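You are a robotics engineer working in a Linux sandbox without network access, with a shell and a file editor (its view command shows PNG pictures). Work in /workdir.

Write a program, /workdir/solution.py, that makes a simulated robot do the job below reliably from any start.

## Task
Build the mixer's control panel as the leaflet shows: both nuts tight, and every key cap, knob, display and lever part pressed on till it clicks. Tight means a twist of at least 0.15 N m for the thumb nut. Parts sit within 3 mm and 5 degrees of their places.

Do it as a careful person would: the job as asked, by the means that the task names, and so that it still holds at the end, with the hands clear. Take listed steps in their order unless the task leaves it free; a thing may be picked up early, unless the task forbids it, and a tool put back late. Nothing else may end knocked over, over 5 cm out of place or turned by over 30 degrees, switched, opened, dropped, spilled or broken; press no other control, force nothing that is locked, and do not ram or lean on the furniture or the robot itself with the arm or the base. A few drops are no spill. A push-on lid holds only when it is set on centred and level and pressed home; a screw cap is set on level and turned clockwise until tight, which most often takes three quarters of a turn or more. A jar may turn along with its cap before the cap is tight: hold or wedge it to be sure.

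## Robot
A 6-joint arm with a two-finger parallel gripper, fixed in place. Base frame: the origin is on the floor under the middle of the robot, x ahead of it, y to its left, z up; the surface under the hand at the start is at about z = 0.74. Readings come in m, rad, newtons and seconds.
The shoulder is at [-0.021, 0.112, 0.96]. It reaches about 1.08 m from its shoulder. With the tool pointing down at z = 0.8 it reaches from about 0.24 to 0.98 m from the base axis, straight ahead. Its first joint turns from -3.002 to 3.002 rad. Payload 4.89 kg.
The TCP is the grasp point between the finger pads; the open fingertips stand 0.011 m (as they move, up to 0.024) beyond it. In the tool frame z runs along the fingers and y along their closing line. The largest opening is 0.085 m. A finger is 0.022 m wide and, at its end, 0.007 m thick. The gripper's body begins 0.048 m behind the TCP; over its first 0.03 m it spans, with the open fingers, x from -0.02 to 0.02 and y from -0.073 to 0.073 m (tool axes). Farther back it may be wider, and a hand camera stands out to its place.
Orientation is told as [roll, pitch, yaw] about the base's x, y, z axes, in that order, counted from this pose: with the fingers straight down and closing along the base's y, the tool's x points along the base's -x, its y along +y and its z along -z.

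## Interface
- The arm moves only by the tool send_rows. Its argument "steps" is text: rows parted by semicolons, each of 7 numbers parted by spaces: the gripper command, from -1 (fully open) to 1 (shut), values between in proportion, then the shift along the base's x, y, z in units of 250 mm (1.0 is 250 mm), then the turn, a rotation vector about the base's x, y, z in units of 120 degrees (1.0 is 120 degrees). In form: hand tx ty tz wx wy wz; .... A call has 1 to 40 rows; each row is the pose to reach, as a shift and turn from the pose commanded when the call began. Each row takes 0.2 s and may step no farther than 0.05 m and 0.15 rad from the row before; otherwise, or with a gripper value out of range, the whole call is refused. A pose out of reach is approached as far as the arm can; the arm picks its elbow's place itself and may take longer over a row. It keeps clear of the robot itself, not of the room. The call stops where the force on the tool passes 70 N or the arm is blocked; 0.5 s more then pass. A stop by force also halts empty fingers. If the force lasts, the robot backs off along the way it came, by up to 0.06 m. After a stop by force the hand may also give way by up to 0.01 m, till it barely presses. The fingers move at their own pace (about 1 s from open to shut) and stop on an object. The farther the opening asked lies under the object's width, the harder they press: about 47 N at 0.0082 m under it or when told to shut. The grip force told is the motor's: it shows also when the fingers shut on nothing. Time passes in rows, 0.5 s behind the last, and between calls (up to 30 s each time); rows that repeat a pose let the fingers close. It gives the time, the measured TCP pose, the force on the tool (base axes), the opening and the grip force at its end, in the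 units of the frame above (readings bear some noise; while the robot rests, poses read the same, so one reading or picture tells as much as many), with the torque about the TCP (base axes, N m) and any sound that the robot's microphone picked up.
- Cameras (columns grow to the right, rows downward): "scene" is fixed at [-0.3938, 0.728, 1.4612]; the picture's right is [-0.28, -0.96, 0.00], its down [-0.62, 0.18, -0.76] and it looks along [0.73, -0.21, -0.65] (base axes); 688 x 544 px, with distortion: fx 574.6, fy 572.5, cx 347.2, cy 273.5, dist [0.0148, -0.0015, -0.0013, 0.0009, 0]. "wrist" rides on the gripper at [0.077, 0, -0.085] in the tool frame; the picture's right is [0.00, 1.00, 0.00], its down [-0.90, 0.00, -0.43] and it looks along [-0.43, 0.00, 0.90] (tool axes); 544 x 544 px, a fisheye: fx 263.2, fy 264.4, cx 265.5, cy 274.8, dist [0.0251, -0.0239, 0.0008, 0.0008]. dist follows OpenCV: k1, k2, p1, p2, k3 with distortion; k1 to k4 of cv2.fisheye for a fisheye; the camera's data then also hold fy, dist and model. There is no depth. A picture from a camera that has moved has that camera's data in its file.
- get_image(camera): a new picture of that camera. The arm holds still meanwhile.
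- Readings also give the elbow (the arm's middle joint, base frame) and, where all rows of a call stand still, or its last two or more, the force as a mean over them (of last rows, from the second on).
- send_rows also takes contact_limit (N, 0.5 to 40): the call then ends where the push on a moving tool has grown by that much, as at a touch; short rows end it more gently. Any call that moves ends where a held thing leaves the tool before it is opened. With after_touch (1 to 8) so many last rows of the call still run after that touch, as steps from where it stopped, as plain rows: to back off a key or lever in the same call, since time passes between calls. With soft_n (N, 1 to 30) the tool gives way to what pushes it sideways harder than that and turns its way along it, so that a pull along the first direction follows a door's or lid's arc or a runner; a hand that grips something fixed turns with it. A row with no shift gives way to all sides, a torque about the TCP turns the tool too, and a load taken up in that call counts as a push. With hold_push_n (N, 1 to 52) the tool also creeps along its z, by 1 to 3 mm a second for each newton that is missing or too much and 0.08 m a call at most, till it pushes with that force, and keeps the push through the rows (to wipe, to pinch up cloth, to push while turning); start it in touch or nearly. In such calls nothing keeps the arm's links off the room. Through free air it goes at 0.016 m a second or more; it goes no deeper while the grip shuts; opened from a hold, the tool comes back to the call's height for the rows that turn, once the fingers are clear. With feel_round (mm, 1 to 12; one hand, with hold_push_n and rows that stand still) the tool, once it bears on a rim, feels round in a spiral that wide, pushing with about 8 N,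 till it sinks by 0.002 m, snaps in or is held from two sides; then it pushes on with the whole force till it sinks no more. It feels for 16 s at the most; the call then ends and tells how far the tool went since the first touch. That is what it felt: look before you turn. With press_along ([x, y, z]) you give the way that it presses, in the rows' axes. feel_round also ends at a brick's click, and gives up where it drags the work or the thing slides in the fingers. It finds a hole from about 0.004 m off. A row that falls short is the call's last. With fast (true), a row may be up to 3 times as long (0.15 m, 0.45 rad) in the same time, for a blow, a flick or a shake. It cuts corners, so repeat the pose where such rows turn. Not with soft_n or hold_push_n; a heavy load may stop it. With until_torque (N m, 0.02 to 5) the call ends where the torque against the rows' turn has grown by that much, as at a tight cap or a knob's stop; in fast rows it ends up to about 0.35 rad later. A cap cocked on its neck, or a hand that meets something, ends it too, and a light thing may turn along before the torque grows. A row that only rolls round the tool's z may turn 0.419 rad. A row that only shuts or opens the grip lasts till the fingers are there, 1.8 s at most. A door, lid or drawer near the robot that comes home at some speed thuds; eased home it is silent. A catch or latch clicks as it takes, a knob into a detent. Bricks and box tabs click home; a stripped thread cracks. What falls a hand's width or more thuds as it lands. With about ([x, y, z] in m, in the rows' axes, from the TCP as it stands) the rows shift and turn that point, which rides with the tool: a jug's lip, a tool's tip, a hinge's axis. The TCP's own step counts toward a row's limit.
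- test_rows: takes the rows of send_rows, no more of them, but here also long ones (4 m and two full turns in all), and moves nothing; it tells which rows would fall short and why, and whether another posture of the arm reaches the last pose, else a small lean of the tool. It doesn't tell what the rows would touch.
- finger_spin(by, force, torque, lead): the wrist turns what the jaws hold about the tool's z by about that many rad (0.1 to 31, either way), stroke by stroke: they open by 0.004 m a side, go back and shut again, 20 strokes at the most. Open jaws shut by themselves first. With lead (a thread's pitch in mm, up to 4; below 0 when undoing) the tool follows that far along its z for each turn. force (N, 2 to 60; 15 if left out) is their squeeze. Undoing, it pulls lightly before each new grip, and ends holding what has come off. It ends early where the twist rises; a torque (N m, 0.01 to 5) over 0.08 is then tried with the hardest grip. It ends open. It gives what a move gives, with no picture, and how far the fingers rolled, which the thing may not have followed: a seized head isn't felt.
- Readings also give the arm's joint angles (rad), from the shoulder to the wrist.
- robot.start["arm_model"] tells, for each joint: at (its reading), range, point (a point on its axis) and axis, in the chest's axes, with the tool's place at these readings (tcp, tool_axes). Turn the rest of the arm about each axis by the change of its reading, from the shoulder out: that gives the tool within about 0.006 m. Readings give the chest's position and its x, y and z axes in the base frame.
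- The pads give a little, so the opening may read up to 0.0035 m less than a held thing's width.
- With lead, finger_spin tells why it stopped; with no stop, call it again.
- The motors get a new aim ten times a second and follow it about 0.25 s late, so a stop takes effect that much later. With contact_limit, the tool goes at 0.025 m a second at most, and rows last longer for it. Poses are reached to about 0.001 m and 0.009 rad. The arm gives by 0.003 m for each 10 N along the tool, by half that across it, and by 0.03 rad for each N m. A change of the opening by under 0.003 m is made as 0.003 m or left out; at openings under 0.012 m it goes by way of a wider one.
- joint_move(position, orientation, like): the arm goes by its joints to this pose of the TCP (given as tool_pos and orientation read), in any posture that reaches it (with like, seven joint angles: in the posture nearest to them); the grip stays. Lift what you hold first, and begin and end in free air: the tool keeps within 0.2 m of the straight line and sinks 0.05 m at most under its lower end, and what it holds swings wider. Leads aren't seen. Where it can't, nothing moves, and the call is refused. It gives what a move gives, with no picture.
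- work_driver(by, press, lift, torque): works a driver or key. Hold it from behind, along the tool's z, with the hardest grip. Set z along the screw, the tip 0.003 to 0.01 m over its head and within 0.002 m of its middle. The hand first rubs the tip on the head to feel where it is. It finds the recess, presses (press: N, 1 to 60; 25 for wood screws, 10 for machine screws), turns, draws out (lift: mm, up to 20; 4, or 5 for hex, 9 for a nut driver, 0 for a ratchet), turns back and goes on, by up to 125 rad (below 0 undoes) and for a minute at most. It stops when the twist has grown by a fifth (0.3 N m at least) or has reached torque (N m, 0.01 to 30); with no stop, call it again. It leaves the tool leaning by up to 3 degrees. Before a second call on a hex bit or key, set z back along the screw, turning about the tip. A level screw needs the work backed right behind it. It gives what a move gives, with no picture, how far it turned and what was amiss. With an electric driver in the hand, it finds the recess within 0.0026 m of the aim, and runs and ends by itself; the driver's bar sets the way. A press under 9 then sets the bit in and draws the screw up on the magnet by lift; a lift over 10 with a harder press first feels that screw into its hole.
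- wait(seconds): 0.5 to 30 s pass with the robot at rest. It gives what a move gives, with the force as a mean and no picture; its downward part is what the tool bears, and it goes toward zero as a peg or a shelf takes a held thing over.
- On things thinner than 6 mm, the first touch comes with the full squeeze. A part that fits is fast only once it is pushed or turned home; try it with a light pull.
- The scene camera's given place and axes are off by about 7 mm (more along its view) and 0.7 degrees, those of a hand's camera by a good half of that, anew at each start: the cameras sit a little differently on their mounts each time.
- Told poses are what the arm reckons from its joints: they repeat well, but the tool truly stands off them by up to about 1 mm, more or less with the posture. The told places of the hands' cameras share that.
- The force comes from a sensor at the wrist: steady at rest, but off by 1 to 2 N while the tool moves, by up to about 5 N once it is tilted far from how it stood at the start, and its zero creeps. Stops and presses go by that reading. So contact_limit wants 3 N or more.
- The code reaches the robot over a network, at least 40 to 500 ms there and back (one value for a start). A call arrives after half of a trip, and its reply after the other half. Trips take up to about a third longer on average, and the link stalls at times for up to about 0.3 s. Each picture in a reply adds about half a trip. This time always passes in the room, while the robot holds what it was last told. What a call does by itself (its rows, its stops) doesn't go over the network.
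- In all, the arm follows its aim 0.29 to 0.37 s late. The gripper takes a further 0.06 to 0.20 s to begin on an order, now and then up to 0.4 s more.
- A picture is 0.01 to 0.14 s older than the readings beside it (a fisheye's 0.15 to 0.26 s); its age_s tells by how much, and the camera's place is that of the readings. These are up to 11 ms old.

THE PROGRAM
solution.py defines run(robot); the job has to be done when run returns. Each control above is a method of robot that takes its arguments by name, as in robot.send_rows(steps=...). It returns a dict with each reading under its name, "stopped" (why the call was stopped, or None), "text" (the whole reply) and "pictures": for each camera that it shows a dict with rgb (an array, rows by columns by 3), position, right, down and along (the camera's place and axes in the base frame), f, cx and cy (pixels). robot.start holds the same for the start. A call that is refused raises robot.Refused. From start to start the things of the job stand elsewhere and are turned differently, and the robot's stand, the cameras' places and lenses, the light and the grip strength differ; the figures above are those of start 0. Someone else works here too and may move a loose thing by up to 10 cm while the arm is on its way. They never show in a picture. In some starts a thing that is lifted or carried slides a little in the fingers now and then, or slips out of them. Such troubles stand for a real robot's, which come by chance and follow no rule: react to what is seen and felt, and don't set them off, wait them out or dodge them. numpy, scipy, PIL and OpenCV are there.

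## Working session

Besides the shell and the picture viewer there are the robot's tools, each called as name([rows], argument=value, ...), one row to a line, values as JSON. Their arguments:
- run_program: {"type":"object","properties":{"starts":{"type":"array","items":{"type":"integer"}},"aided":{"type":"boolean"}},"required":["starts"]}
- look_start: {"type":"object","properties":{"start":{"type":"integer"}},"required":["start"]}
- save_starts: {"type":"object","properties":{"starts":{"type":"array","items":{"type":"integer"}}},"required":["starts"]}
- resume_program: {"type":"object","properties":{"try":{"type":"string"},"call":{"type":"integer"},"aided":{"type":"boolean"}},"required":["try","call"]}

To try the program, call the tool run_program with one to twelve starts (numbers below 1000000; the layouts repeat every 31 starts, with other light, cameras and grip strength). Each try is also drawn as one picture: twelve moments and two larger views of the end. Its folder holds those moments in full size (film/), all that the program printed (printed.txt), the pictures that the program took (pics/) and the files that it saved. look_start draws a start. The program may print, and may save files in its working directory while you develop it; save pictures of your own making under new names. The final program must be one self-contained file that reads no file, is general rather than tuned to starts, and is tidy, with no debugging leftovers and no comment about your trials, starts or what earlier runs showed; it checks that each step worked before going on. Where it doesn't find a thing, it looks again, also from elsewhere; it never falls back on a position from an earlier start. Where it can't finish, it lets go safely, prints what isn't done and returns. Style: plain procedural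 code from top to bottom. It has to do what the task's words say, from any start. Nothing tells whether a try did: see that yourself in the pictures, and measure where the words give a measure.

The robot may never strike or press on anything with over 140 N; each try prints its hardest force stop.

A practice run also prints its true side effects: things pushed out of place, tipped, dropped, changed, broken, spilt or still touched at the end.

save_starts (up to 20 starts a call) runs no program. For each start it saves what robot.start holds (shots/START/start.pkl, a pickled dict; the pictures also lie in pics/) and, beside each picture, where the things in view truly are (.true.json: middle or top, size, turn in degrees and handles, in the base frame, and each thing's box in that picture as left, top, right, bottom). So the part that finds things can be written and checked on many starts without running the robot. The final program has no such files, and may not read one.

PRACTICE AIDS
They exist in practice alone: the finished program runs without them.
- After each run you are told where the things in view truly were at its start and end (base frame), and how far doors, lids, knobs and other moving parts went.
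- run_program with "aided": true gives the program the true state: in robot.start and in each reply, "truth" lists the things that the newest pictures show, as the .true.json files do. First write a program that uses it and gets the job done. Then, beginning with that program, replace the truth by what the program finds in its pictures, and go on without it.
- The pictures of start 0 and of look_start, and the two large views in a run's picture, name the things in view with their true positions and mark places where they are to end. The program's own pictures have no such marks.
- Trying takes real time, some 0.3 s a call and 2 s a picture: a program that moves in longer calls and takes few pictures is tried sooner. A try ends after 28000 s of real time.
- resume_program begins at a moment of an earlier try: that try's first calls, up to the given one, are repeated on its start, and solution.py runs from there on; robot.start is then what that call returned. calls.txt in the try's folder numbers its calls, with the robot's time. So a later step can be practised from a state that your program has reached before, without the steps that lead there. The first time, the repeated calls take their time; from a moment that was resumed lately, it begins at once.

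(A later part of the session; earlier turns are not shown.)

View /workdir/tmp/a.png

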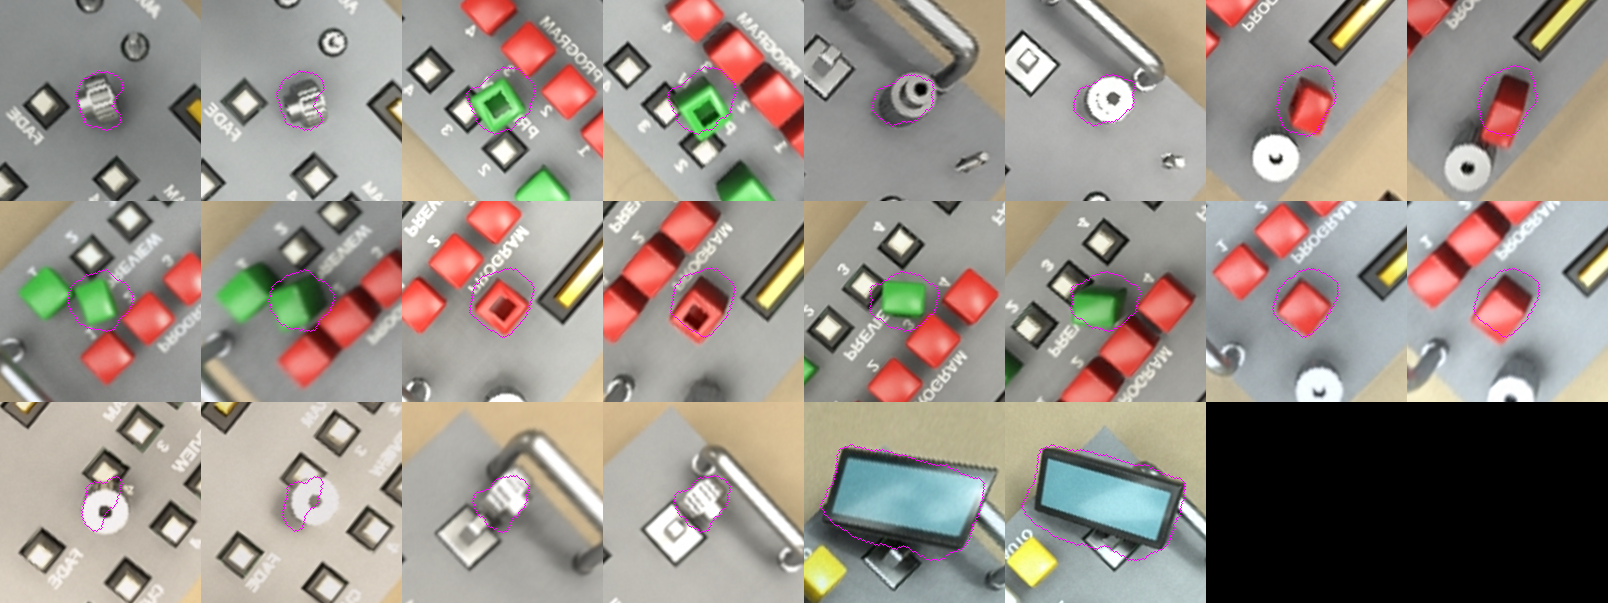

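```bash
cd /workdir; wc src/*.py; ls runs | tail -5; cat src/a_core.py src/b_cam.py
```

```text
  254  1414 10175 src/a_core.py
   82   440  3618 src/b_cam.py
  185  1395 10614 src/c_fit.py
  144   938  7268 src/d_spot.py
  223  1755 12821 src/e_plan.py
  269  1798 13806 src/f_look.py
  362  1592 14805 src/g_job.py
 1519  9332 73107 total
021_start26
021_start27
021_start28
021_start29
021_start30
"""Builds the mixer's control panel in the leaflet's order.

Lengths are in mm and angles in degrees. A pose of the hand is (x, y, z, yaw, lean, side): lean tips
the fingers forward about their closing line, side tips them along it. A place of a thing is
(x, y, z, yaw, pitch, roll) in the same form, taken at the middle of its foot.
"""
from functools import cache
from itertools import pairwise, product
from types import SimpleNamespace

import cv2
import numpy as np
from scipy.optimize import least_squares
from scipy.spatial.transform import Rotation

job = SimpleNamespace()  # what is known about the robot and the bench while the program runs


# ------------------------------------------------------------------ geometry

DOWN = np.diag([-1.0, 1.0, -1.0])


def turn(vector):
    return Rotation.from_rotvec(np.radians(vector)).as_matrix()


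def wrap(angle, period=360.0):
    return (angle + period / 2) % period - period / 2


def at(x=0.0, y=0.0, z=0.0, yaw=0.0, pitch=0.0, roll=0.0):
    return np.array([x, y, z, yaw, pitch, roll], float)


def frame(place):
    return turn([0, 0, place[3]]) @ turn([place[5], -place[4], 0])


def place_of(point, axes):
    _, _, z, w = Rotation.from_matrix(axes).as_quat()
    yaw = wrap(2 * np.degrees(np.arctan2(z, w)))
    tip = Rotation.from_matrix(turn([0, 0, -yaw]) @ axes).as_rotvec(degrees=True)
    return np.array([*point, yaw, -tip[1], tip[0]])


def to_base(place, points):
    return np.asarray(points, float) @ frame(place).T + place[:3]


def to_local(place, points):
    return (np.asarray(points, float) - place[:3]) @ frame(place)


def compose(outer, inner):
    return place_of(to_base(outer, inner[:3]), frame(outer) @ frame(inner))


def inverse(place):
    return place_of(to_local(place, np.zeros(3)), frame(place).T)


def raised(pose, height):
    return pose + at(z=height)


def apart(a, b):
    return np.hypot(a[0] - b[0], a[1] - b[1])


# ------------------------------------------------------------------ the kit


def solid(x, y, low, high, length, width=None, edges=None, shade=0):
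    """An upright box, or a cylinder where no width is given.

    edges names those to look for in a picture: the "outline", the "top", "all" that show, the "far"
    edges of the top, the near edges of a "hole", or the rim of a dark "mouth". shade is 1 where it is
    brighter than its surroundings and -1 where it is darker.
    """
    if width is None:
        angles = np.arange(24) * np.pi / 12
        ring = np.c_[np.cos(angles), np.sin(angles)] * length / 2
    else:
        ring = np.array([[1, 1], [-1, 1], [-1, -1], [1, -1]]) * [length / 2, width / 2]
    corners = np.array([[x + a, y + b, z] for z in (low, high) for a, b in ring])
    return SimpleNamespace(corners=corners, edges=edges, shade=shade)


def moved(solids, place):
    return [SimpleNamespace(**{**vars(s), "corners": to_base(place, s.corners)}) for s in solids]


def corners_of(solids, place):
    return [to_base(place, s.corners) for s in solids]


def extent(solids):
    corners = np.vstack([s.corners for s in solids])
    return corners.min(0), corners.max(0)


CAP_COLOURS = ("red", "green", "blue", "white", "yellow")
KEYS = [("red", x, -8) for x in (-95, -67, -39, -11)] + [("green", x, -52) for x in (-95, -67, -39, -11)]
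KEYS += [("blue", 41, -8), ("white", 26, -52), ("yellow", 56, -52)]
STUDS, SHAFTS, HEADER, LEVER = [(-108, 58), (108, 58)], [(32, 46), (66, 46)], (-30, 46), (96, -31)
RIM = 33.0

# The leaflet's steps after the face plate: the part, its seat on the chassis, and the top of what takes it.
STEPS = [("nut", at(x, y, 36), 48) for x, y in STUDS]
STEPS += [(colour, at(x, y, 37), 42.8) for colour, x, y in KEYS]
STEPS += [("knob", at(x, y, 36.6), 46.5) for x, y in SHAFTS]
STEPS += [("display", at(*HEADER, 36), 44), ("stem", at(*LEVER, 38), 49), ("grip", at(*LEVER, 83), 90)]

POSTS = {(x, y): [solid(x, y, 27, 37.6, 15, 15, "outline", -1), solid(x, y, 37.6, 42.8, 9.2, 9.2, "top", 1)]
         for _, x, y in KEYS}
POSTS |= {p: [solid(*p, 27, 34, 12, None, "top", 1), solid(*p, 34, 48, 5.2, None, "outline")] for p in STUDS}
POSTS |= {p: [solid(*p, 27, 36, 10.3, None, "top", 1), solid(*p, 36, 46.5, 4.8, None, "outline")] for p in SHAFTS}
POSTS[HEADER] = [solid(*HEADER, 27, 37.5, 52, 16, "outline", -1), solid(*HEADER, 37.5, 44, 38, 6, "top", 1)]
POSTS[LEVER] = [solid(*LEVER, 27, 38, 20, 26, "top"), solid(*LEVER, 38, 49, 8, 8, "top")]

CUTOUTS = {(x, y): solid(x, y, 0, 3, 18, 18, "hole") for _, x, y in KEYS}
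CUTOUTS |= {p: solid(*p, 0, 3, 7.4, None, "hole") for p in STUDS}
CUTOUTS |= {p: solid(*p, 0, 3, 15, None, "hole") for p in SHAFTS}
CUTOUTS |= {HEADER: solid(*HEADER, 0, 3, 55, 19, "hole"), LEVER: solid(*LEVER, 0, 3, 23, 29, "hole")}
HANDLES = [solid(x, -15, 22, 31, 9, 79) for x in (-130, 130)]
HANDLES += [solid(x, y, 3, 22, 11) for x in (-130, 130) for y in (-50, 20)]


def socket(length, width=None):
    """The dark mouth in a part's foot."""
    return solid(0, 0, 0, -0.1, length, width, "mouth", -1)


# Each part's x runs along the finger pads and its y along their closing line.
SHAPES = {colour: [solid(0, 0, 0, 14.3, 19, 19, "outline"), socket(9.5, 9.5)] for colour in CAP_COLOURS}
SHAPES |= {
    "nut": [solid(0, 0, 4, 16.2, 21.8, None, "all"), solid(0, 0, 0, 4, 13.4, None, "all"), socket(6.5),
            solid(0, 0, 16.1, 16.2, 6.5, None, "mouth", -1)],
    "knob": [solid(0, 0, 0, 17.8, 19.2, None, "outline", -1), solid(0, 0, 18, 18.3, 15.2, None, "top", 1), socket(6)],
    "display": [solid(0, 0, 0, 14.7, 71.4, 31.4, "outline", -1), solid(0, 0, 14.7, 15, 63.3, 23.2, "top", 1),
                socket(39, 7)],
    "grip": [solid(0, 0, 0, 19.6, 19.4, 19.4, "outline", -1), socket(8.5, 8.5),
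             *moved([solid(0, 0, -28.7, 28.7, 18.6, None, "outline", -1)], at(z=9.8, pitch=90))],
    "stem": [solid(0, 0, 0, 20, 17.6, 17.6, "all"), solid(0, 0, 20, 45, 11.6, 11.6, "all"),
             solid(0, 0, 45, 52, 8, 8, "all"), socket(8.5, 8.5)],
    "plate": [solid(0, 0, 0, 3, 280, 160, "far"), *CUTOUTS.values(), *HANDLES],
    "chassis": [solid(0, 0, 0, 27, 280, 160), solid(0, 0, RIM - 0.2, RIM, 280, 160, "far", -1),
                *(s for post in POSTS.values() for s in post)],
    "leaflet": moved([solid(0, 158, -0.2, 0, 420, 300, "top"), solid(126, 53, -0.2, 0, 120, 68, "top", -1),
                      solid(0, 146, -0.2, 0, 402, 87, "top")], at(roll=60)),
    "bench": [solid(0, 0, -0.2, 0, 1200, 700, "top", 1)],
}
PERIODS = dict.fromkeys((*CAP_COLOURS, "stem"), 90) | {"nut": 15, "knob": 15, "display": 180, "grip": 180}
LIES = dict.fromkeys(PERIODS, (0, 1, 2)) | {"nut": (0, 0.5, 1, 2), "stem": (1, 0)}  # the usual one comes first


@cache
def resting(kind, lie):
    """A part's place, from the middle of its footprint, by its lie: the quarter turns that it is tipped over.

    Each turn is about y, so a long part that isn't upright lies along y.
    """
    place = compose(at(pitch=-90 * lie), at(yaw=90 * (lie > 0 and PERIODS[kind] == 180)))
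    low, high = extent(moved(SHAPES[kind], place))
    return place - at(*(low + high)[:2] / 2, low[2])


def shape_of(thing):
    return moved(SHAPES[thing.kind], resting(thing.kind, thing.lie))


def size_of(thing):
    return np.ptp(extent(shape_of(thing)), axis=0)


def period_of(thing):
    """The turn after which a part on the table looks the same."""
    return 360 if thing.lie % 2 else PERIODS[thing.kind]


# ------------------------------------------------------------------ readings and plain moves


def note(reply):
    job.reply = reply
    axes = Rotation.from_euler("xyz", reply["orientation"]).as_matrix()
    job.pose = place_of(1000 * np.array(reply["tool_pos"]), axes)
    job.width = 1000 * reply["grip_width"]
    job.sounds += " " + str(reply.get("heard") or "")
    return reply


def bearing(point):
    return np.degrees(np.arctan2(point[1] - job.shoulder[1], point[0] - job.shoulder[0]))


def unwound(pose):
    """The same pose with its yaw counted the way the wrist can turn."""
    pose = np.array(pose, float)
    ahead = bearing(pose) - 10
    pose[3] = ahead + wrap(pose[3] - ahead)
    return pose


def between(waypoints, step=45.0):
    """Poses along a way, turning about the middle of what the hand holds."""
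    pivot, poses = job.held.place[:3] if job.held else np.zeros(3), []
    for a, b in pairwise(waypoints):
        a, b = (np.r_[to_base(pose, pivot), unwound(pose)[3:]] for pose in (a, b))
        swing = np.linalg.norm(b[3:] - a[3:])
        count = max((np.linalg.norm(b[:3] - a[:3]) + np.radians(swing) * np.linalg.norm(pivot)) / step, swing / 8, 0.001)
        poses += [np.r_[to_base(p, -pivot), p[3:]] for p in np.linspace(a, b, int(np.ceil(count)) + 1)[1:]]
    return poses


def send(poses, **options):
    grip = np.clip(1 - 2 * job.opening / 85, -1, 1)
    rows = []
    for pose in poses:
        swing = Rotation.from_matrix(frame(pose) @ frame(job.pose).T).as_rotvec(degrees=True)
        rows.append(" ".join("%.6f" % v for v in (grip, *(pose[:3] - job.pose[:3]) / 250, *swing / 120)))
    return note(job.robot.send_rows(steps="; ".join(rows), **options))


def move(*waypoints, step=45.0, rest=1, **options):
    """Goes through the waypoints; tells whether it got there without a stop."""
    poses = between([job.pose, *waypoints], step)
    poses += poses[-1:] * rest
    while poses:
        near = np.linalg.norm(np.array(poses)[:, 3:] - poses[0][3:], axis=1) < 150
        count = min(40, len(poses) if near.all() else np.argmin(near))
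        if send(poses[:count], **options)["stopped"]:
            return False
        poses = poses[count:]
    return np.linalg.norm(job.pose[:3] - waypoints[-1][:3]) < 15


def go(*waypoints, **options):
    if not move(*waypoints, **options):
        raise RuntimeError("a move fell short: %s" % (job.reply["stopped"] or "out of reach"))


def settle(pose, within=0.3):
    """Trims the hand onto a pose in free air."""
    for _ in range(4):
        if np.abs(job.pose[:2] - pose[:2]).max() < within and np.abs(wrap(job.pose[3:] - pose[3:])).max() < within:
            break
        go(pose)


def set_opening(opening):
    job.opening = opening
    send([job.pose] * 3)


# ------------------------------------------------------------------ the wrist camera

CAMERA_AT = np.array([77.0, 0.0, -85.0])
CAMERA_AXES = turn([0, -25.4, 0]) @ turn([0, 0, 90])


def reach_of_tips(opening):
    """How far the fingertips stand beyond the TCP."""
    return np.interp(opening, [0, 10, 20, 30, 45, 60, 85], [23.7, 24.2, 24.1, 23.5, 21.5, 18.9, 11])


def hand_solids(opening):
    """The gripper's outline in the tool's axes, drawn a little too large."""
    gap, tip = opening / 2 - 1.5, reach_of_tips(opening) + 2
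    solids = [solid(0, 0, -100, -45, 46, 130).corners]
    for side in (1, -1):
        finger = (gap, tip), (gap + 11, tip), (gap, tip - 42), (gap + 18, tip - 42)
        link = (gap - 4, tip - 40), (gap + 18, tip - 40), (0, -55), (64, -55), (gap / 2 + 45, -40)
        solids.append(np.array([[x, side * y, z] for x in (-13, 13) for y, z in finger]))
        solids.append(np.array([[x, side * y, z] for x in (-20, 20) for y, z in link]))
    return solids


def to_pixels(lens, rays):
    across = np.hypot(rays[..., 0], rays[..., 1]) + 1e-9
    angle = np.arctan2(across, rays[..., 2])
    scale = angle * np.polyval([*lens[:3:-1], 1], angle**2) / across
    return rays[..., :2] * scale[..., None] * lens[:2] + lens[2:4]


def clear_pixels(lens, shape, opening):
    """Where a picture shows the room rather than the gripper or the lens's dark rim."""
    mask = np.zeros(shape, np.uint8)
    cv2.circle(mask, (int(lens[2]), int(lens[3])), int(lens[0]), 1, -1)
    mask[:4] = mask[-4:] = mask[:, :4] = mask[:, -4:] = 0
    for corners in hand_solids(opening):
        points = np.linspace(corners[:, None], corners[None], 6).reshape(-1, 3)
        outline = cv2.convexHull(to_pixels(lens, (points - CAMERA_AT) @ CAMERA_AXES).astype(np.int32))
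        cv2.fillConvexPoly(mask, outline, 0)
    return mask


def shoot():
    picture = job.robot.get_image(camera="wrist")["pictures"]["wrist"]
    lens = np.array([picture["f"], picture["fy"], picture["cx"], picture["cy"], *picture["dist"]])
    told = np.stack([picture["right"], picture["down"], picture["along"]], 1) @ CAMERA_AXES.T
    axes = Rotation.from_matrix([told, frame(job.pose) @ DOWN]).mean().as_matrix()
    image = picture["rgb"].astype(np.float32)
    return SimpleNamespace(image=image, lens=lens, axes=axes, pose=job.pose.copy(),
                           clear=clear_pixels(lens, image.shape[:2], job.width))


def camera(view, mount=None):
    """The camera's axes and position, corrected for how it sits on its mount."""
    mount = job.mount if mount is None else mount
    return view.axes @ turn(mount[3:]) @ CAMERA_AXES, view.pose[:3] + view.axes @ (CAMERA_AT + mount[:3])


def project(view, points, mount=None):
    axes, eye = camera(view, mount)
    return to_pixels(view.lens, (points - eye) @ axes)


def lookup(image, pixels, method=cv2.INTER_LINEAR):
    pixels = pixels.astype(np.float32)
    return cv2.remap(image, pixels[..., 0], pixels[..., 1], method)


def level_grid(centre, half, step, height):
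    ticks = np.arange(-round(half / step), round(half / step) + 1) * step
    x, y = np.meshgrid(centre[0] + ticks, centre[1] + ticks)
    return np.dstack([x, y, np.full_like(x, height)])


def flatten(view, grid):
    """The picture laid onto a grid of points, and how finely it shows each of them (0 where hidden)."""
    pixels = project(view, grid)
    rays = camera(view)[1] - grid
    fineness = lookup(view.clear, pixels, cv2.INTER_NEAREST) * view.lens[0] * np.abs(rays[..., 2]) / (rays**2).sum(-1)
    return lookup(view.image, pixels, cv2.INTER_CUBIC), fineness.astype(np.float32)
```

```bash
cd /workdir; cat src/c_fit.py
```

```text
# ------------------------------------------------------------------ matching shapes to pictures


def along_edges(corners, pairs):
    """Points along some edges of a solid, with the direction of the edge at each."""
    points, ways = [np.empty((0, 3))], [np.empty((0, 3))]
    for a, b in pairs:
        length = np.linalg.norm(corners[b] - corners[a])
        count, spare = int(np.clip(length / 2.5, 1, 40)), 1 / length if length > 5 else 0
        shares = spare + (np.arange(count) + 0.5) / count * (1 - 2 * spare)
        points.append(corners[a] + np.outer(shares, corners[b] - corners[a]))
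        ways.append(np.tile((corners[b] - corners[a]) / length, (count, 1)))
    return np.vstack(points), np.vstack(ways)


def chosen_edges(s, eye):
    """The edges of a solid that are looked for from this eye, as pairs of corners."""
    count = len(s.corners) // 2
    ring, axis = np.arange(count), s.corners[count] - s.corners[0]
    after = np.roll(ring, -1)
    sides = 1 * ((np.cross(s.corners[after] - s.corners[ring], axis) * (eye - s.corners[ring])).sum(1) > 0)
    foot, head = axis @ (eye - s.corners[0]) < 0, axis @ (eye - s.corners[count]) > 0
    pairs = np.vstack([np.c_[ring, after], np.c_[after, after + count], np.c_[ring, after] + count])
    faces = np.r_[sides + foot, (sides + sides[after]) % (3 if count == 4 else 2), sides + head]
    top = head & (pairs[:, 0] >= count)
    choice = {"outline": faces == 1, "all": faces > 0, "top": top, "mouth": top,
              "far": top & (faces == 1), "hole": top & (faces == 2)}
    return pairs[choice[s.edges]]


def behind(eye, points, corners):
    """Which points the box round these corners hides from the eye."""
    rays = points - eye + 1e-9
    first, last = (corners.min(0) + 0.4 - eye) / rays, (corners.max(0) - 0.4 - eye) / rays
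    enter, leave = np.minimum(first, last).max(1), np.maximum(first, last).min(1)
    return (enter < leave) & (enter < 1) & (leave > 0) & (np.ptp(corners, axis=0).min() > 0.8)


def visible_edges(view, solids, place):
    """Points on a shape's edges that this picture shows: in the shape's axes, as pixels, and their normals."""
    eye = to_local(place, camera(view)[1])
    rows = [np.empty((0, 11))]
    for index, s in enumerate(solids):
        if s.edges:
            points, ways = along_edges(s.corners, chosen_edges(s, eye))
            middle = s.corners[0 if s.edges in ("outline", "all") else len(s.corners) // 2:].mean(0)
            rows.append(np.c_[points, ways, (middle - points) / 20, np.tile([s.shade, index], (len(points), 1))])
    rows = np.vstack(rows)
    for index, s in enumerate(solids):
        if s.edges != "hole":
            rows = rows[(rows[:, 10] == index) | ~behind(eye, rows[:, :3], s.corners)]
    pixels, ahead, inside = (project(view, to_base(place, rows[:, :3] + shift))
                             for shift in (0, rows[:, 3:6] / 10, rows[:, 6:9]))
    normals = (ahead - pixels) @ [[0, 1], [-1, 0]]
    normals /= np.linalg.norm(normals, axis=1, keepdims=True) + 1e-12
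    normals *= np.sign(((pixels - inside) * normals).sum(1, keepdims=True))
    column, row = np.clip(pixels, 0, np.array(view.clear.shape[::-1]) - 1).astype(int).T
    seen = view.clear[row, column] > 0
    return rows[seen, :3], pixels[seen], normals[seen], rows[seen, 9]


def nearest_edges(view, pixels, normals, shades, reach):
    """How far along each normal the picture has an edge of the right sense, and how strong it is."""
    if not len(pixels):
        return np.zeros(0), np.zeros(0)
    steps = np.arange(-reach - 1, reach + 1.1, 0.5)
    line, across = pixels[:, None] + steps[:, None] * normals[:, None], (normals @ [[0, 1], [-1, 0]])[:, None]
    profile = np.mean([lookup(view.image, line + k * across, cv2.INTER_CUBIC) for k in (-1, 0, 1)], axis=0)
    profile = 255 * (np.maximum(profile, 0) / 255) ** 1.4
    slope = profile[:, 2:] - profile[:, :-2]
    strength = np.linalg.norm(slope, axis=2) * (slope.sum(2) * shades[:, None] <= 0)
    before, here, after = strength[:, :-2], strength[:, 1:-1], strength[:, 2:]
    peaks = here * (here >= before) * (here > after)
    best = np.arange(len(pixels)), (peaks * np.exp(-((steps[2:-2] / reach) ** 2))).argmax(1)
    finer = (before - after)[best] / np.minimum((before - 2 * here + after)[best], -1e-6) / 4
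    return steps[2:-2][best[1]] + np.clip(finer, -0.5, 0.5), peaks[best]


def support(views, solids, place):
    """The share of a shape's visible edge points that lie on edges in the pictures; 0 where too few show."""
    hits = []
    for view in views:
        offsets, strengths = nearest_edges(view, *visible_edges(view, solids, place)[1:], 2.5)
        hits += list((np.abs(offsets) < 1.2) & (strengths > 5))
    return np.sum(hits) / max(len(hits), 10)


def evidence(views, mouth, place):
    """How clearly a mouth shows dark in the face round it: up to 1, 0 where unseen, and below 0 where absent."""
    foot, rim = np.split(to_base(place, mouth.corners), 2)
    middle, normal = rim.mean(0), (rim - foot)[0] / np.linalg.norm((rim - foot)[0])
    rim = np.linspace(rim, np.roll(rim, 1, 0), 6, endpoint=False).reshape(-1, 3) - middle
    rings = np.stack([0.35 * rim, 0.6 * rim, 0.8 * rim, rim + 2.3 * rim / np.linalg.norm(rim, axis=1, keepdims=True)])
    terms, depths = np.dstack([rings, np.ones(rings.shape[:2])]), []
    for view in views:
        ray, pixels = camera(view)[1] - middle, project(view, middle + rings)
        if normal @ ray > 0.2 * np.linalg.norm(ray) and lookup(view.clear, pixels, cv2.INTER_NEAREST).all():
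            light = np.log(lookup(cv2.GaussianBlur(view.image, (0, 0), 0.5), pixels).mean(2) + 8)
            darkness = terms @ np.linalg.lstsq(terms[-1], light[-1], rcond=1e-6)[0] - light
            depths.append(np.percentile(darkness[:-1], 85) - np.percentile(darkness[-1], 85))
    return np.interp(max(depths), [0, 0.26, 0.41], [-0.5, 0, 1]) if depths else 0


def fit(views, solids, place, spread, reaches=(4, 2.5, 2), mount_spread=at()):
    """Moves a shape, and the camera on its mount, within about the given spreads till the edges match."""
    spread = np.r_[spread, mount_spread]
    free, mount = np.diag(spread)[spread > 0], job.mount
    values, start = np.zeros(len(free)), place

    def misses(trial):
        change = trial @ free
        there = compose(start, change[:6])
        errors = [((project(view, to_base(there, points), mount + change[6:]) - pixels) * normals).sum(1) * weights
                  for view, points, pixels, normals, weights in matches]
        errors = np.concatenate(errors)
        return np.r_[np.sign(errors) * reach / 5 * np.sqrt(np.log1p((5 * errors / reach) ** 2)), trial / 2]

    for reach in reaches:
        matches = []
        for view in views:
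            points, pixels, normals, shades = visible_edges(view, solids, place)
            offsets, strengths = nearest_edges(view, pixels, normals, shades, reach)
            weights = np.minimum(strengths / 25, 1) * (strengths > 4)
            matches.append((view, points, pixels + offsets[:, None] * normals, normals, weights))
        values = least_squares(misses, values, max_nfev=12).x
        place, job.mount = compose(start, (values @ free)[:6]), mount + (values @ free)[6:]
    return place


def edge_field(image):
    """The direction of the edge at each pixel, as a doubled angle; about 1 long at a clear edge."""
    dx, dy = cv2.Sobel(image, -1, 1, 0) / 8, cv2.Sobel(image, -1, 0, 1) / 8
    field = np.dstack([(dx * dx - dy * dy).mean(2), (2 * dx * dy).mean(2)])
    return field / (np.linalg.norm(field, axis=2, keepdims=True) + 16)


def doubled(normals):
    return np.stack([normals[..., 0] ** 2 - normals[..., 1] ** 2, 2 * normals[..., 0] * normals[..., 1]], -1)


def scan(views, solids, places, span, step=1.0):
    """The best match among these places, each also shifted up to span along its own x and y."""
    shifts = np.array(list(product(*(np.arange(-round(s / step), round(s / step) + 1) * step for s in span))))
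    fields = [cv2.GaussianBlur(edge_field(view.image), (0, 0), 0.8) * view.clear[..., None] for view in views]
    best = -np.inf, places[0]
    for place in places:
        total, count = -0.001 * np.linalg.norm(shifts, axis=1), 10
        for view, field in zip(views, fields):
            points, pixels, normals, _ = visible_edges(view, solids, place)
            if len(points):
                slopes = [project(view, to_base(place, points + unit)) - pixels for unit in np.eye(3)[:2]]
                found = lookup(field, pixels[:, None] + np.einsum("sk,knp->nsp", shifts, slopes))
                total, count = total + np.einsum("nsp,np->s", found, doubled(normals)), count + len(points)
        if total.max() / count > best[0]:
            best = total.max() / count, compose(place, at(*shifts[total.argmax()]))
    return best[1]


def sweep(views, solids, centre, span, yaws, step=3.0):
    """Searches widely for a large flat shape by its level top edges; gives the best place for each yaw."""
    tops = [s.corners[len(s.corners) // 2:] for s in solids if s.edges]
    edges = np.vstack([np.hstack(along_edges(top, pairwise([*range(len(top)), 0]))) for top in tops])
    edges = edges[np.abs(edges[:, 5]) < 0.01]
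    levels = np.round(edges[:, 2])
    radius = int(max(np.hypot(*s.corners[:, :2].T).max() for s in solids) / step) + 2
    margin = round(span / step)
    scores = np.zeros((len(yaws), 2 * margin + 1, 2 * margin + 1), np.float32)
    for height in set(levels):
        rows, grid = edges[levels == height], level_grid(centre, (margin + radius) * step, step, centre[2] + height)
        field, weight = 0, 0.05
        for view in views:
            image, fineness = flatten(view, grid)
            fineness = cv2.erode(fineness, np.ones((3, 3)))[..., None] ** 2
            field, weight = field + edge_field(image) * fineness, weight + fineness
        field = cv2.GaussianBlur(field / weight, (0, 0), 0.7)
        for score, yaw in zip(scores, yaws):
            points, normals = rows[:, :3] @ frame(at(yaw=yaw)).T, rows[:, 3:] @ frame(at(yaw=yaw + 90)).T
            stencil = np.zeros((2 * radius + 1, 2 * radius + 1, 2), np.float32)
            np.add.at(stencil, tuple(np.round(points[:, 1::-1] / step + radius).astype(int).T), doubled(normals))
            score += cv2.matchTemplate(field, stencil, cv2.TM_CCORR)
    spots = [np.unravel_index(score.argmax(), score.shape) for score in scores]
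    places = [centre + at((x - margin) * step, (y - margin) * step, 0, yaw) for (y, x), yaw in zip(spots, yaws)]
    return [places[i] for i in np.argsort(-scores.max((1, 2)))]
```

```bash
cd /workdir; cat src/d_spot.py
```

```text
# ------------------------------------------------------------------ finding the small parts

TABLE_COLOUR = np.array([220, 195, 150], np.float32)
HUES = {"red": (0, 14, 0.4), "yellow": (52, 14, 0.5), "green": (115, 40, 0.25), "blue": (218, 20, 0.3)}
EASEL = [[x, y, z] for x in (-210, 210) for y, z in ((0, 0), (154, 267), (175, 0))]


def tint(image):
    return np.log((image[..., ::2] + 8) / (image[..., 1:2] + 8))


def masked(view, bodies=()):
    """The same view without what the hand holds, and without the solids of these corners."""
    if job.held:
        bodies = [*bodies, *corners_of(SHAPES[job.held.kind], compose(view.pose, job.held.place))]
    mask, (axes, eye) = np.zeros_like(view.clear), camera(view)
    for corners in bodies:
        if len(corners) <= 8:
            corners = np.linspace(corners[:, None], corners[None], 9).reshape(-1, 3)
        rays = (corners - eye) @ axes
        rays = rays[rays[:, 2] > 0]
        if len(rays):
            cv2.fillConvexPoly(mask, cv2.convexHull(to_pixels(view.lens, rays).astype(np.int32)), 1)
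    return SimpleNamespace(**{**vars(view), "clear": view.clear & (1 - cv2.dilate(mask, np.ones((5, 5))))})


def large_things():
    bodies = [to_base(job.leaflet, EASEL), *corners_of(panel_solids(), job.panel)]
    return bodies if job.plate is None else bodies + corners_of(SHAPES["plate"], job.plate)


def inside_bench(points):
    """How far points lie inside the edge of the table."""
    return (extent(SHAPES["bench"])[1] - np.abs(to_local(job.bench, points)))[..., :2].min(-1)


def disc(size):
    return cv2.getStructuringElement(cv2.MORPH_ELLIPSE, (int(size) | 1,) * 2)


def inside_by(mask, step):
    """How far each pixel lies inside a mask."""
    return cv2.distanceTransform(mask.astype(np.uint8), cv2.DIST_L2, 5) * step


def against_table(image, seen, step):
    """The picture as it would be with the table in its usual colour, and where the table shows."""
    if seen.sum() * step**2 < 2000:
        return image, seen & False
    light = image.mean(2)
    usual = np.median(image[seen & (light >= 0.7 * np.percentile(light[seen], 90))], axis=0)
    coarse = cv2.resize(np.where(seen[..., None], image, usual), None, fx=step / 4, fy=step / 4, interpolation=cv2.INTER_AREA)
    ground = cv2.resize(cv2.medianBlur(coarse.astype(np.uint8), 19), image.shape[1::-1]).astype(np.float32) + 1
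    like = (np.linalg.norm(tint(ground) - tint(usual), axis=2) < 0.2) & (ground.mean(2) > 0.62 * usual.mean())
    return image / ground * TABLE_COLOUR, seen & like


def unlike_table(even, table):
    """Where a picture differs from bare table by its colour, its darkness or sharp edges."""
    level, weight = np.log(even + 25), np.float32(table)[..., None].repeat(3, 2) + 1e-4
    fine, coarse = (cv2.GaussianBlur(level * weight, (0, 0), blur) / cv2.GaussianBlur(weight, (0, 0), blur) for blur in (1, 2))
    odd = np.linalg.norm(tint(cv2.GaussianBlur(even, (0, 0), 0.8)) - tint(TABLE_COLOUR), axis=2) > 0.12
    odd |= (even.mean(2) < 95) | (np.abs(fine - coarse).max(2) > 0.035)
    return cv2.morphologyEx(np.uint8(odd & table), cv2.MORPH_CLOSE, disc(5))


def colour_masks(even):
    hue, saturation, light = cv2.cvtColor(even, cv2.COLOR_RGB2HSV).transpose(2, 0, 1)
    return {name: (np.abs(wrap(hue - middle)) < half) & (saturation > least) & (light > 70)
            for name, (middle, half, least) in HUES.items()}


def name_blob(even, inside, length, width, step):
    """Tells which part a patch of the picture is, by its size and colours."""
    hue, saturation, light = cv2.cvtColor(even, cv2.COLOR_RGB2HSV).transpose(2, 0, 1)
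    share, colour = max((mask[inside].mean(), name) for name, mask in colour_masks(even).items())
    if share > (0.12 if length < 45 else 0.5):
        return colour
    if length > 45:
        glass = np.mean(((hue > 140) & (hue < 230) & (saturation > 0.1) & (light > 100))[inside])
        dark = np.mean(light[inside] < 110)
        return "display" if glass > 0.15 or (length > 77 and width > 38 and dark > 0.25) else "grip" if dark > 0.25 else "stem"
    pit = cv2.morphologyEx(even.mean(2), cv2.MORPH_BLACKHAT, disc(11 / step))
    core = inside_by(inside, step)
    pale = np.mean((saturation < 0.22)[core > 0.4 * core.max()])
    if pale < 0.25 and np.percentile(light[inside], 10) < 150:
        return "knob"
    return "nut" if pit[core > 0.6 * core.max()].max() > 45 else "white"


def hulls(mask):
    return [cv2.convexHull(o) for o in cv2.findContours(mask, cv2.RETR_EXTERNAL, cv2.CHAIN_APPROX_NONE)[0]]


def filled(outlines, like):
    return cv2.drawContours(np.zeros_like(like), outlines, -1, 1, -1)


def blobs(odd, even, step):
    """The outlines of the patches that stand out; a coloured cap is parted from what it touches."""
    joined = odd & filled([o for o in hulls(odd) if max(cv2.minAreaRect(o)[1]) * step > 38], odd)
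    caps = [o for mask in colour_masks(even).values() for o in hulls(cv2.morphologyEx(joined & mask, cv2.MORPH_CLOSE, disc(3)))
            if cv2.contourArea(o) * step**2 > 170 and max(cv2.minAreaRect(o)[1]) * step < 50]
    return caps + hulls(odd & (1 - cv2.dilate(filled(caps, odd), disc(5 + 5 / step))))


def spot(view):
    """The small parts that a picture shows on the table, and a test for points where it shows bare table."""
    eye = camera(view)[1]
    height = eye[2] - job.table
    step = np.clip(height / 280, 0.8, 1.4)
    grid = level_grid(eye, 1.25 * height, step, job.table + 10)
    image, fineness = flatten(masked(view, large_things()), grid)
    on_bench = inside_bench(eye + (grid - eye) * height / (height - 10)) > 1.5 + height / 120
    even, table = against_table(np.clip(image, 0, 255), on_bench & (fineness > 0), step)
    odd, things = unlike_table(even, table), []
    for outline in blobs(odd, even, step):
        middle, sides, angle = cv2.minAreaRect(outline)
        width, length = np.sort(sides) * step
        if not (12 < width < 52 and 16 < length < 95):
            continue
        x, y, w, h = cv2.boundingRect(outline)
        patch = np.s_[max(y - 6, 0):y + h + 6, max(x - 6, 0):x + w + 6]
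        inside = filled([outline], odd)[patch]
        free = np.mean(table[patch][cv2.dilate(inside, np.ones((7, 7))) > inside])
        if free > 0.55 and odd[patch][inside > 0].mean() > 0.5:
            place = at(*(grid[0, 0, :2] + np.array(middle) * step), job.table, angle + 90 * (sides[0] < sides[1]))
            kind = name_blob(even[patch], inside > 0, length, width, step)
            things.append(SimpleNamespace(kind=kind, place=place, fineness=free**3 * fineness[patch][inside > 0].mean()))
            odd[patch] |= inside
    bare = inside_by(table & (odd == 0), step)
    return things, lambda points: lookup(bare, (np.atleast_2d(points)[None, :, :2] - grid[0, 0, :2]) / step)[0]


def panel_solids():
    """The panel as far as it is built."""
    if not job.plate_on:
        return SHAPES["chassis"]
    taken = {tuple(seat[:2]) for _, seat in job.fitted}
    solids = [solid(0, 0, 0, RIM + 3, 280, 160, "far"), *moved(HANDLES, at(z=RIM))]
    solids += [s for where, post in POSTS.items() if where not in taken for s in post if s.corners[-1, 2] > 37.9]
    return solids + [s for kind, seat in job.fitted for s in moved(SHAPES[kind], seat)]
```

```bash
cd /workdir; cat src/e_plan.py
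```

```text
# ------------------------------------------------------------------ where the arm can go

CARRYING_STEP = 22


def wrist_joints(pose, slack):
    """Points along the wrist at this pose of the hand; None where the arm can't take the pose with ease."""
    axes = frame(pose) @ DOWN
    last = pose[:3] - 242 * axes[:, 2]
    aside = frame(at(yaw=bearing(last) - np.degrees(np.arcsin(134 / max(apart(last, job.shoulder), 134)))))[:, 1]
    link = np.cross(axes[:, 2], aside)
    link /= np.linalg.norm(link)
    roll = np.degrees(np.arctan2(np.cross(-link, axes[:, 0]) @ axes[:, 2], -link @ axes[:, 0]))
    joints = np.array([last, *(last - 100 * link - offset * aside for offset in (0, 70, 134, 170))])
    return joints if 260 < np.linalg.norm(joints[3] - job.shoulder) < 808 + slack and abs(roll) < 170 + slack else None


def hand_balls(opening):
    """Balls that fill the hand, as x, y, z and radius in the axes of its pose."""
    gap, tip = opening / 2, reach_of_tips(opening)
    balls = [(0, 0, -70, 30), (83, 0, -99, 30), (-45, 0, -105, 32), *((0, 0, z, 50) for z in (-115, -165, -205))]
    for side in (1, -1):
        balls += [(x, side * (gap + 3.5), tip - z, 4) for x in (-8, 0, 8) for z in (4, 11)]
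        balls += [(x, side * (gap + 7), tip - z, 7.5) for x in (-5, 5) for z in (21, 33)]
        balls += [(0, side * (gap + 15), tip - 55, 21), (0, side * (gap / 2 + 32), -50, 21)]
    return np.array(balls) * [-1, 1, -1, 1]


def load_balls():
    """The same for what the hand holds."""
    if not job.held:
        return np.empty((0, 4))
    ticks = [np.linspace(low, high, int((high - low) / 25) + 2) for low, high in zip(*extent(SHAPES[job.held.kind]))]
    return np.pad(to_base(job.held.place, list(product(*ticks))), ((0, 0), (0, 1)))


def obstacles(ignored=None):
    """Boxes round all that stands on the table: their middles, axes and half sizes."""
    bodies = [(job.panel, [s]) for s in panel_solids()]
    bodies += [(thing.place, shape_of(thing)) for thing in job.loose if thing is not ignored]
    bodies += [(compose(job.leaflet, at(roll=60)), [solid(0, 154, -150, 3, 430, 320)])]
    if job.plate is not None and job.plate is not ignored:
        bodies += [(job.plate, [s]) for s in (SHAPES["plate"][0], *HANDLES)]
    boxes = [(to_base(place, np.mean(extent(s), 0)), frame(place), np.ptp(extent(s), axis=0) / 2) for place, s in bodies]
    return [np.array(column) for column in zip(*boxes)]


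def gaps(points, boxes):
    """How far each point is from the nearest box."""
    middles, axes, halves = boxes
    beyond = np.abs(np.einsum("pbi,bij->pbj", points[:, None] - middles, axes)) - halves
    return (np.linalg.norm(np.maximum(beyond, 0), axis=2) + np.minimum(beyond.max(2), 0)).min(1)


def clearance(pose, balls, boxes, floor, slack=0):
    """The least gap between the arm and the boxes; far below 0 where the pose is too low or out of reach."""
    joints = wrist_joints(pose, slack)
    if joints is None:
        return -100
    points, radii = np.vstack([to_base(pose, balls[:, :3]), joints]), np.r_[balls[:, 3], np.full(len(joints), 65)]
    return (gaps(points, boxes) - radii).min() if (points[:, 2] - radii).min() > job.table + floor else -100


def pulled_in(pose, distance):
    return pose - at(*distance * frame(at(yaw=bearing(pose)))[:, 0])


def travel(goal):
    """Rises as far as it takes to pass over everything, goes across and comes down to the goal."""
    balls, boxes = np.vstack([hand_balls(max(job.opening, job.width)), load_balls()]), obstacles()
    for rise, pull in sorted(product((0, 15, 30, 50, 80, 130, 200), (0, 100, 220)), key=sum):
        level = min(job.pose[2], goal[2]) + rise
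        start, end = (pulled_in(raised(pose, max(level - pose[2], 0)), pull) for pose in (job.pose, goal))
        legs = between([job.pose, start], 15) + between([goal, end], 15) if pull else []
        if all(clearance(pose, balls, boxes, 30, 4) > 8 for pose in [start, *between([start, end], 15)]) \
                and all(clearance(pose, balls, boxes, 20, 4) > 0 for pose in legs):
            return go(start, end, goal, rest=2, step=CARRYING_STEP if job.held else 45)
    raise RuntimeError("there is no clear way for the arm")


def viewpoint(target, height=170, slew=0, ignored=None, stand_off=50):
    """A pose from which the camera has a close and open view of a point, if there is one."""
    balls, boxes = np.vstack([hand_balls(job.opening), load_balls()]), obstacles(ignored)
    choices = product((height, height + 50, height + 120), np.add(stand_off, (0, 50, 100, 160, 230)), (0, 15, 30), range(-120, 121, 30))
    for up, back, lean, swing in sorted(choices, key=lambda c: c[0] + 2 * c[1] + c[2] + abs(c[3]) / 2):
        pose = at(yaw=bearing(target) + slew + swing, pitch=lean)
        eye = target[:3] + frame(at(yaw=pose[3])) @ [-back, 0, up]
        pose[:3] = eye - frame(pose) @ DOWN @ CAMERA_AT
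        sight = np.linspace(target[:3] + [0, 0, 12], eye, 25)[2:]
        if np.degrees(np.arctan2(back, up)) < lean + 24 and clearance(pose, balls, boxes, 30) > 10 \
                and gaps(sight, boxes).min() > 5:
            return pose
    return None


# ------------------------------------------------------------------ choosing grasps


UNDERSIDE = np.array(list(product(range(-140, 141, 10), range(-80, 81, 10), [3])))  # points all over the face plate


def hand_at(tips, yaw, lean, opening):
    """The pose that has the middle of the fingertips at a point."""
    return compose(at(*tips, yaw, lean), at(z=reach_of_tips(opening)))


def pinch(yaw, lean, width, floor=3.5, shift=0):
    """The hand's pose, from the middle of a thing's footprint, that takes it low down."""
    dip = 11 * np.sin(np.radians(lean))
    return hand_at(frame(at(yaw=yaw)) @ [dip + shift, 0, floor + abs(dip)], yaw, lean, width)


def best_grasp(thing, choices, boxes, lie):
    """Of (cost, turn of the thing, pose on it, width, spare opening), the one that is best for cost and room."""
    best = None
    for cost, spin, hold, width, spare in sorted(choices, key=lambda choice: choice[0]):
        if best is None or 8 - cost > best.score:
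            pose, opening = compose(thing.place + at(yaw=spin), hold), min(width + spare, 85)
            room = clearance(pose, hand_balls(opening), boxes, 1)
            room = min(room, clearance(raised(pose, 50), hand_balls(opening), boxes, 1)) if room > 0.5 else room
            score = min(room, 8) - cost - abs(wrap(pose[3] - bearing(pose))) / 200
            if room > 0.5 and (best is None or score > best.score):
                held = compose(inverse(hold), resting(thing.kind, thing.lie))
                best = SimpleNamespace(pose=pose, opening=opening, score=score,
                                       held=SimpleNamespace(kind=thing.kind, place=held, width=width, lie=lie))
    return best


def working_grasp(thing, boxes):
    """A grasp that takes the job on: from straight above, or a slant one that gives the part a quarter turn."""
    length, width, _ = size_of(thing)
    holds = [(0, pinch(0, 0, width))]
    if thing.lie:
        holds = []
        for cost, (yaw, lean) in zip((0, 0, 2, 2), ((180, 42), (0, -48), (180, 35), (0, -55))):
            corner = 11 * frame(at(pitch=abs(lean)))[:, 0]
            holds.append((cost, hand_at(corner + [1.5 - length / 2, 0, 3], yaw, lean, width)))
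    choices = [(cost + (13 - spare) / 3, spin, hold, width, spare)
               for cost, hold in holds for spare in (13, 7) for spin in range(0, 360, period_of(thing))]
    return best_grasp(thing, choices, boxes, max(thing.lie - 1, 0))


def fetching_grasp(thing, boxes):
    """Any grasp that gets a part out of a far or tight place; a long one may also be taken by its ends."""
    period, choices = period_of(thing), []
    for yaw in range(0, max(period, 90), 90):
        width = size_of(thing)[1 - yaw // 90 % 2]
        body = at(*np.mean(extent(shape_of(thing)[:1]), 0)[:2] * (width < 40))
        ways = product(range(0, 360, period), (0, 12, -12, 22, -22, 32, -32, 42, -42, 50, -50),
                       (0, -12, 12, -24, 24) if period > 15 and width < 40 else [0], (0, -5, 5), (13, 7))
        choices += [(abs(lean) / 6 + abs(skew) / 4 + abs(shift) / 2 + (13 - spare) / 3 + 5 * (width > 40), spin + skew,
                     body + pinch(yaw, lean, width, shift=shift), width, spare + abs(skew) / 3)
                    for spin, lean, skew, shift, spare in ways]
    return best_grasp(thing, choices, boxes, thing.lie)


def rescuing_grasp(kind, points):
    """A grasp from above on a part that lies anyhow on the panel, given points in its middle level."""
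    boxes, middle, choices = obstacles(), points.mean(0), []
    for yaw, rise, shift, spare in product(range(-90, 90, 15), (-6, -3, 0, 3), (0, -5, 5), (14, 7)):
        spot = at(*middle, bearing(middle) + yaw + 5 * job.troubles)
        across = to_local(spot, points)[:, 1]
        pose = compose(spot, hand_at([shift, (across.min() + across.max()) / 2, rise], 0, 0, 20))
        width = max(np.ptp(across), 20)
        opening = min(width + spare, 85)
        pinched = [(x, y, 3 - reach_of_tips(20), 3) for x in (-8, 8) for y in np.linspace(-width / 2, width / 2, 7)]
        room = clearance(pose, np.vstack([hand_balls(opening), pinched]), boxes, 0)
        score = min(room, 3) - 9 * (room < 0.3) - rise / 2 - np.ptp(across) / 2 - abs(shift) / 4 + spare / 4
        choices.append((score, opening, pose, spot))
    _, opening, pose, spot = max(choices, key=lambda choice: choice[0])
    held = SimpleNamespace(kind=kind, lie=0, place=compose(inverse(pose), raised(spot, -10)), width=20)
    return SimpleNamespace(pose=pose, opening=opening, held=held)


def plate_grasp(plate, to_chassis=True):
    """A grasp on a handle's post that serves where the plate lies and, if asked, on the chassis.

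    It comes with a shift over the chassis from which the camera sees well past the plate.
    """
    boxes, best = obstacles(job.plate), None
    for x, aside in product((-130, 130), (90, 45)):
        shift = at(-np.sign(x) * aside)
        goals = [raised(job.panel, RIM + 17), compose(raised(job.panel, RIM + 45), shift)] if to_chassis else []
        if goals and gaps(to_base(goals[1], UNDERSIDE), boxes).min() < 15:
            continue
        for y, yaw, lean in product((15, -45), (-90, 90), range(-36, 37, 12)):
            hold = compose(at(x, y, 3), pinch(yaw, lean, 10, 4))
            poses = [raised(compose(place, hold), up) for place in (plate, *goals) for up in (0, 50)]
            room = min(clearance(pose, hand_balls(30), boxes, 1) for pose in poses)
            score = min(room, 8) + aside / 20 - abs(lean) / 4 - abs(y) / 3 - abs(wrap(poses[-1][3] - bearing(poses[-1]))) / 100
            if room > 1 and (best is None or score > best.score):
                held = SimpleNamespace(kind="plate", place=inverse(hold), width=10)
                best = SimpleNamespace(pose=poses[0], opening=30, held=held, shift=shift, score=score)
    return best


def plate_resting_place():
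    """A place on free table, near where it first lay, for the held face plate to be taken from anew."""
    boxes, balls = obstacles(), hand_balls(30)
    shifts = [at(x, y, 0, yaw) for x, y, yaw in product(range(-120, 121, 30), range(-120, 121, 30), range(-90, 91, 15))]
    for place in job.plate_home + sorted(shifts, key=np.linalg.norm):
        points, pose = to_base(place, UNDERSIDE), compose(place, inverse(job.held.place))
        if inside_bench(points).min() > 0 and min(clearance(raised(pose, up), balls, boxes, -4) for up in (0, 50)) > 3 \
                and gaps(points, boxes).min() > 10 and plate_grasp(place):
            return place
    raise RuntimeError("there is no free place on the table")


def resting_place(avoided):
    """The nearest place on bare table where the held part can be set down and taken up well, and the pose for it."""
    boxes, balls, size = obstacles(), hand_balls(job.width + 12), size_of(job.held)[:2].max() / 2
    hold = compose(resting(job.held.kind, job.held.lie), inverse(job.held.place))
    free = job.spots[(job.room > size + 20) & (gaps(job.spots, boxes) > size + 22)]
    for point in sorted(free, key=lambda point: apart(point, job.pose) - min(inside_bench(point), 120)):
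        if all(apart(point, other) > 40 for other in avoided):
            for swing in sorted(range(-150, 151, 30), key=abs):
                place = at(*point[:2], job.table, bearing(point) + swing - hold[3])
                thing, pose = SimpleNamespace(kind=job.held.kind, lie=job.held.lie, place=place), compose(place, hold)
                if min(clearance(raised(pose, up), balls, boxes, -4) for up in (0, 50)) > 10 and working_grasp(thing, boxes):
                    return place, pose
    raise RuntimeError("there is no free place on the table")
```

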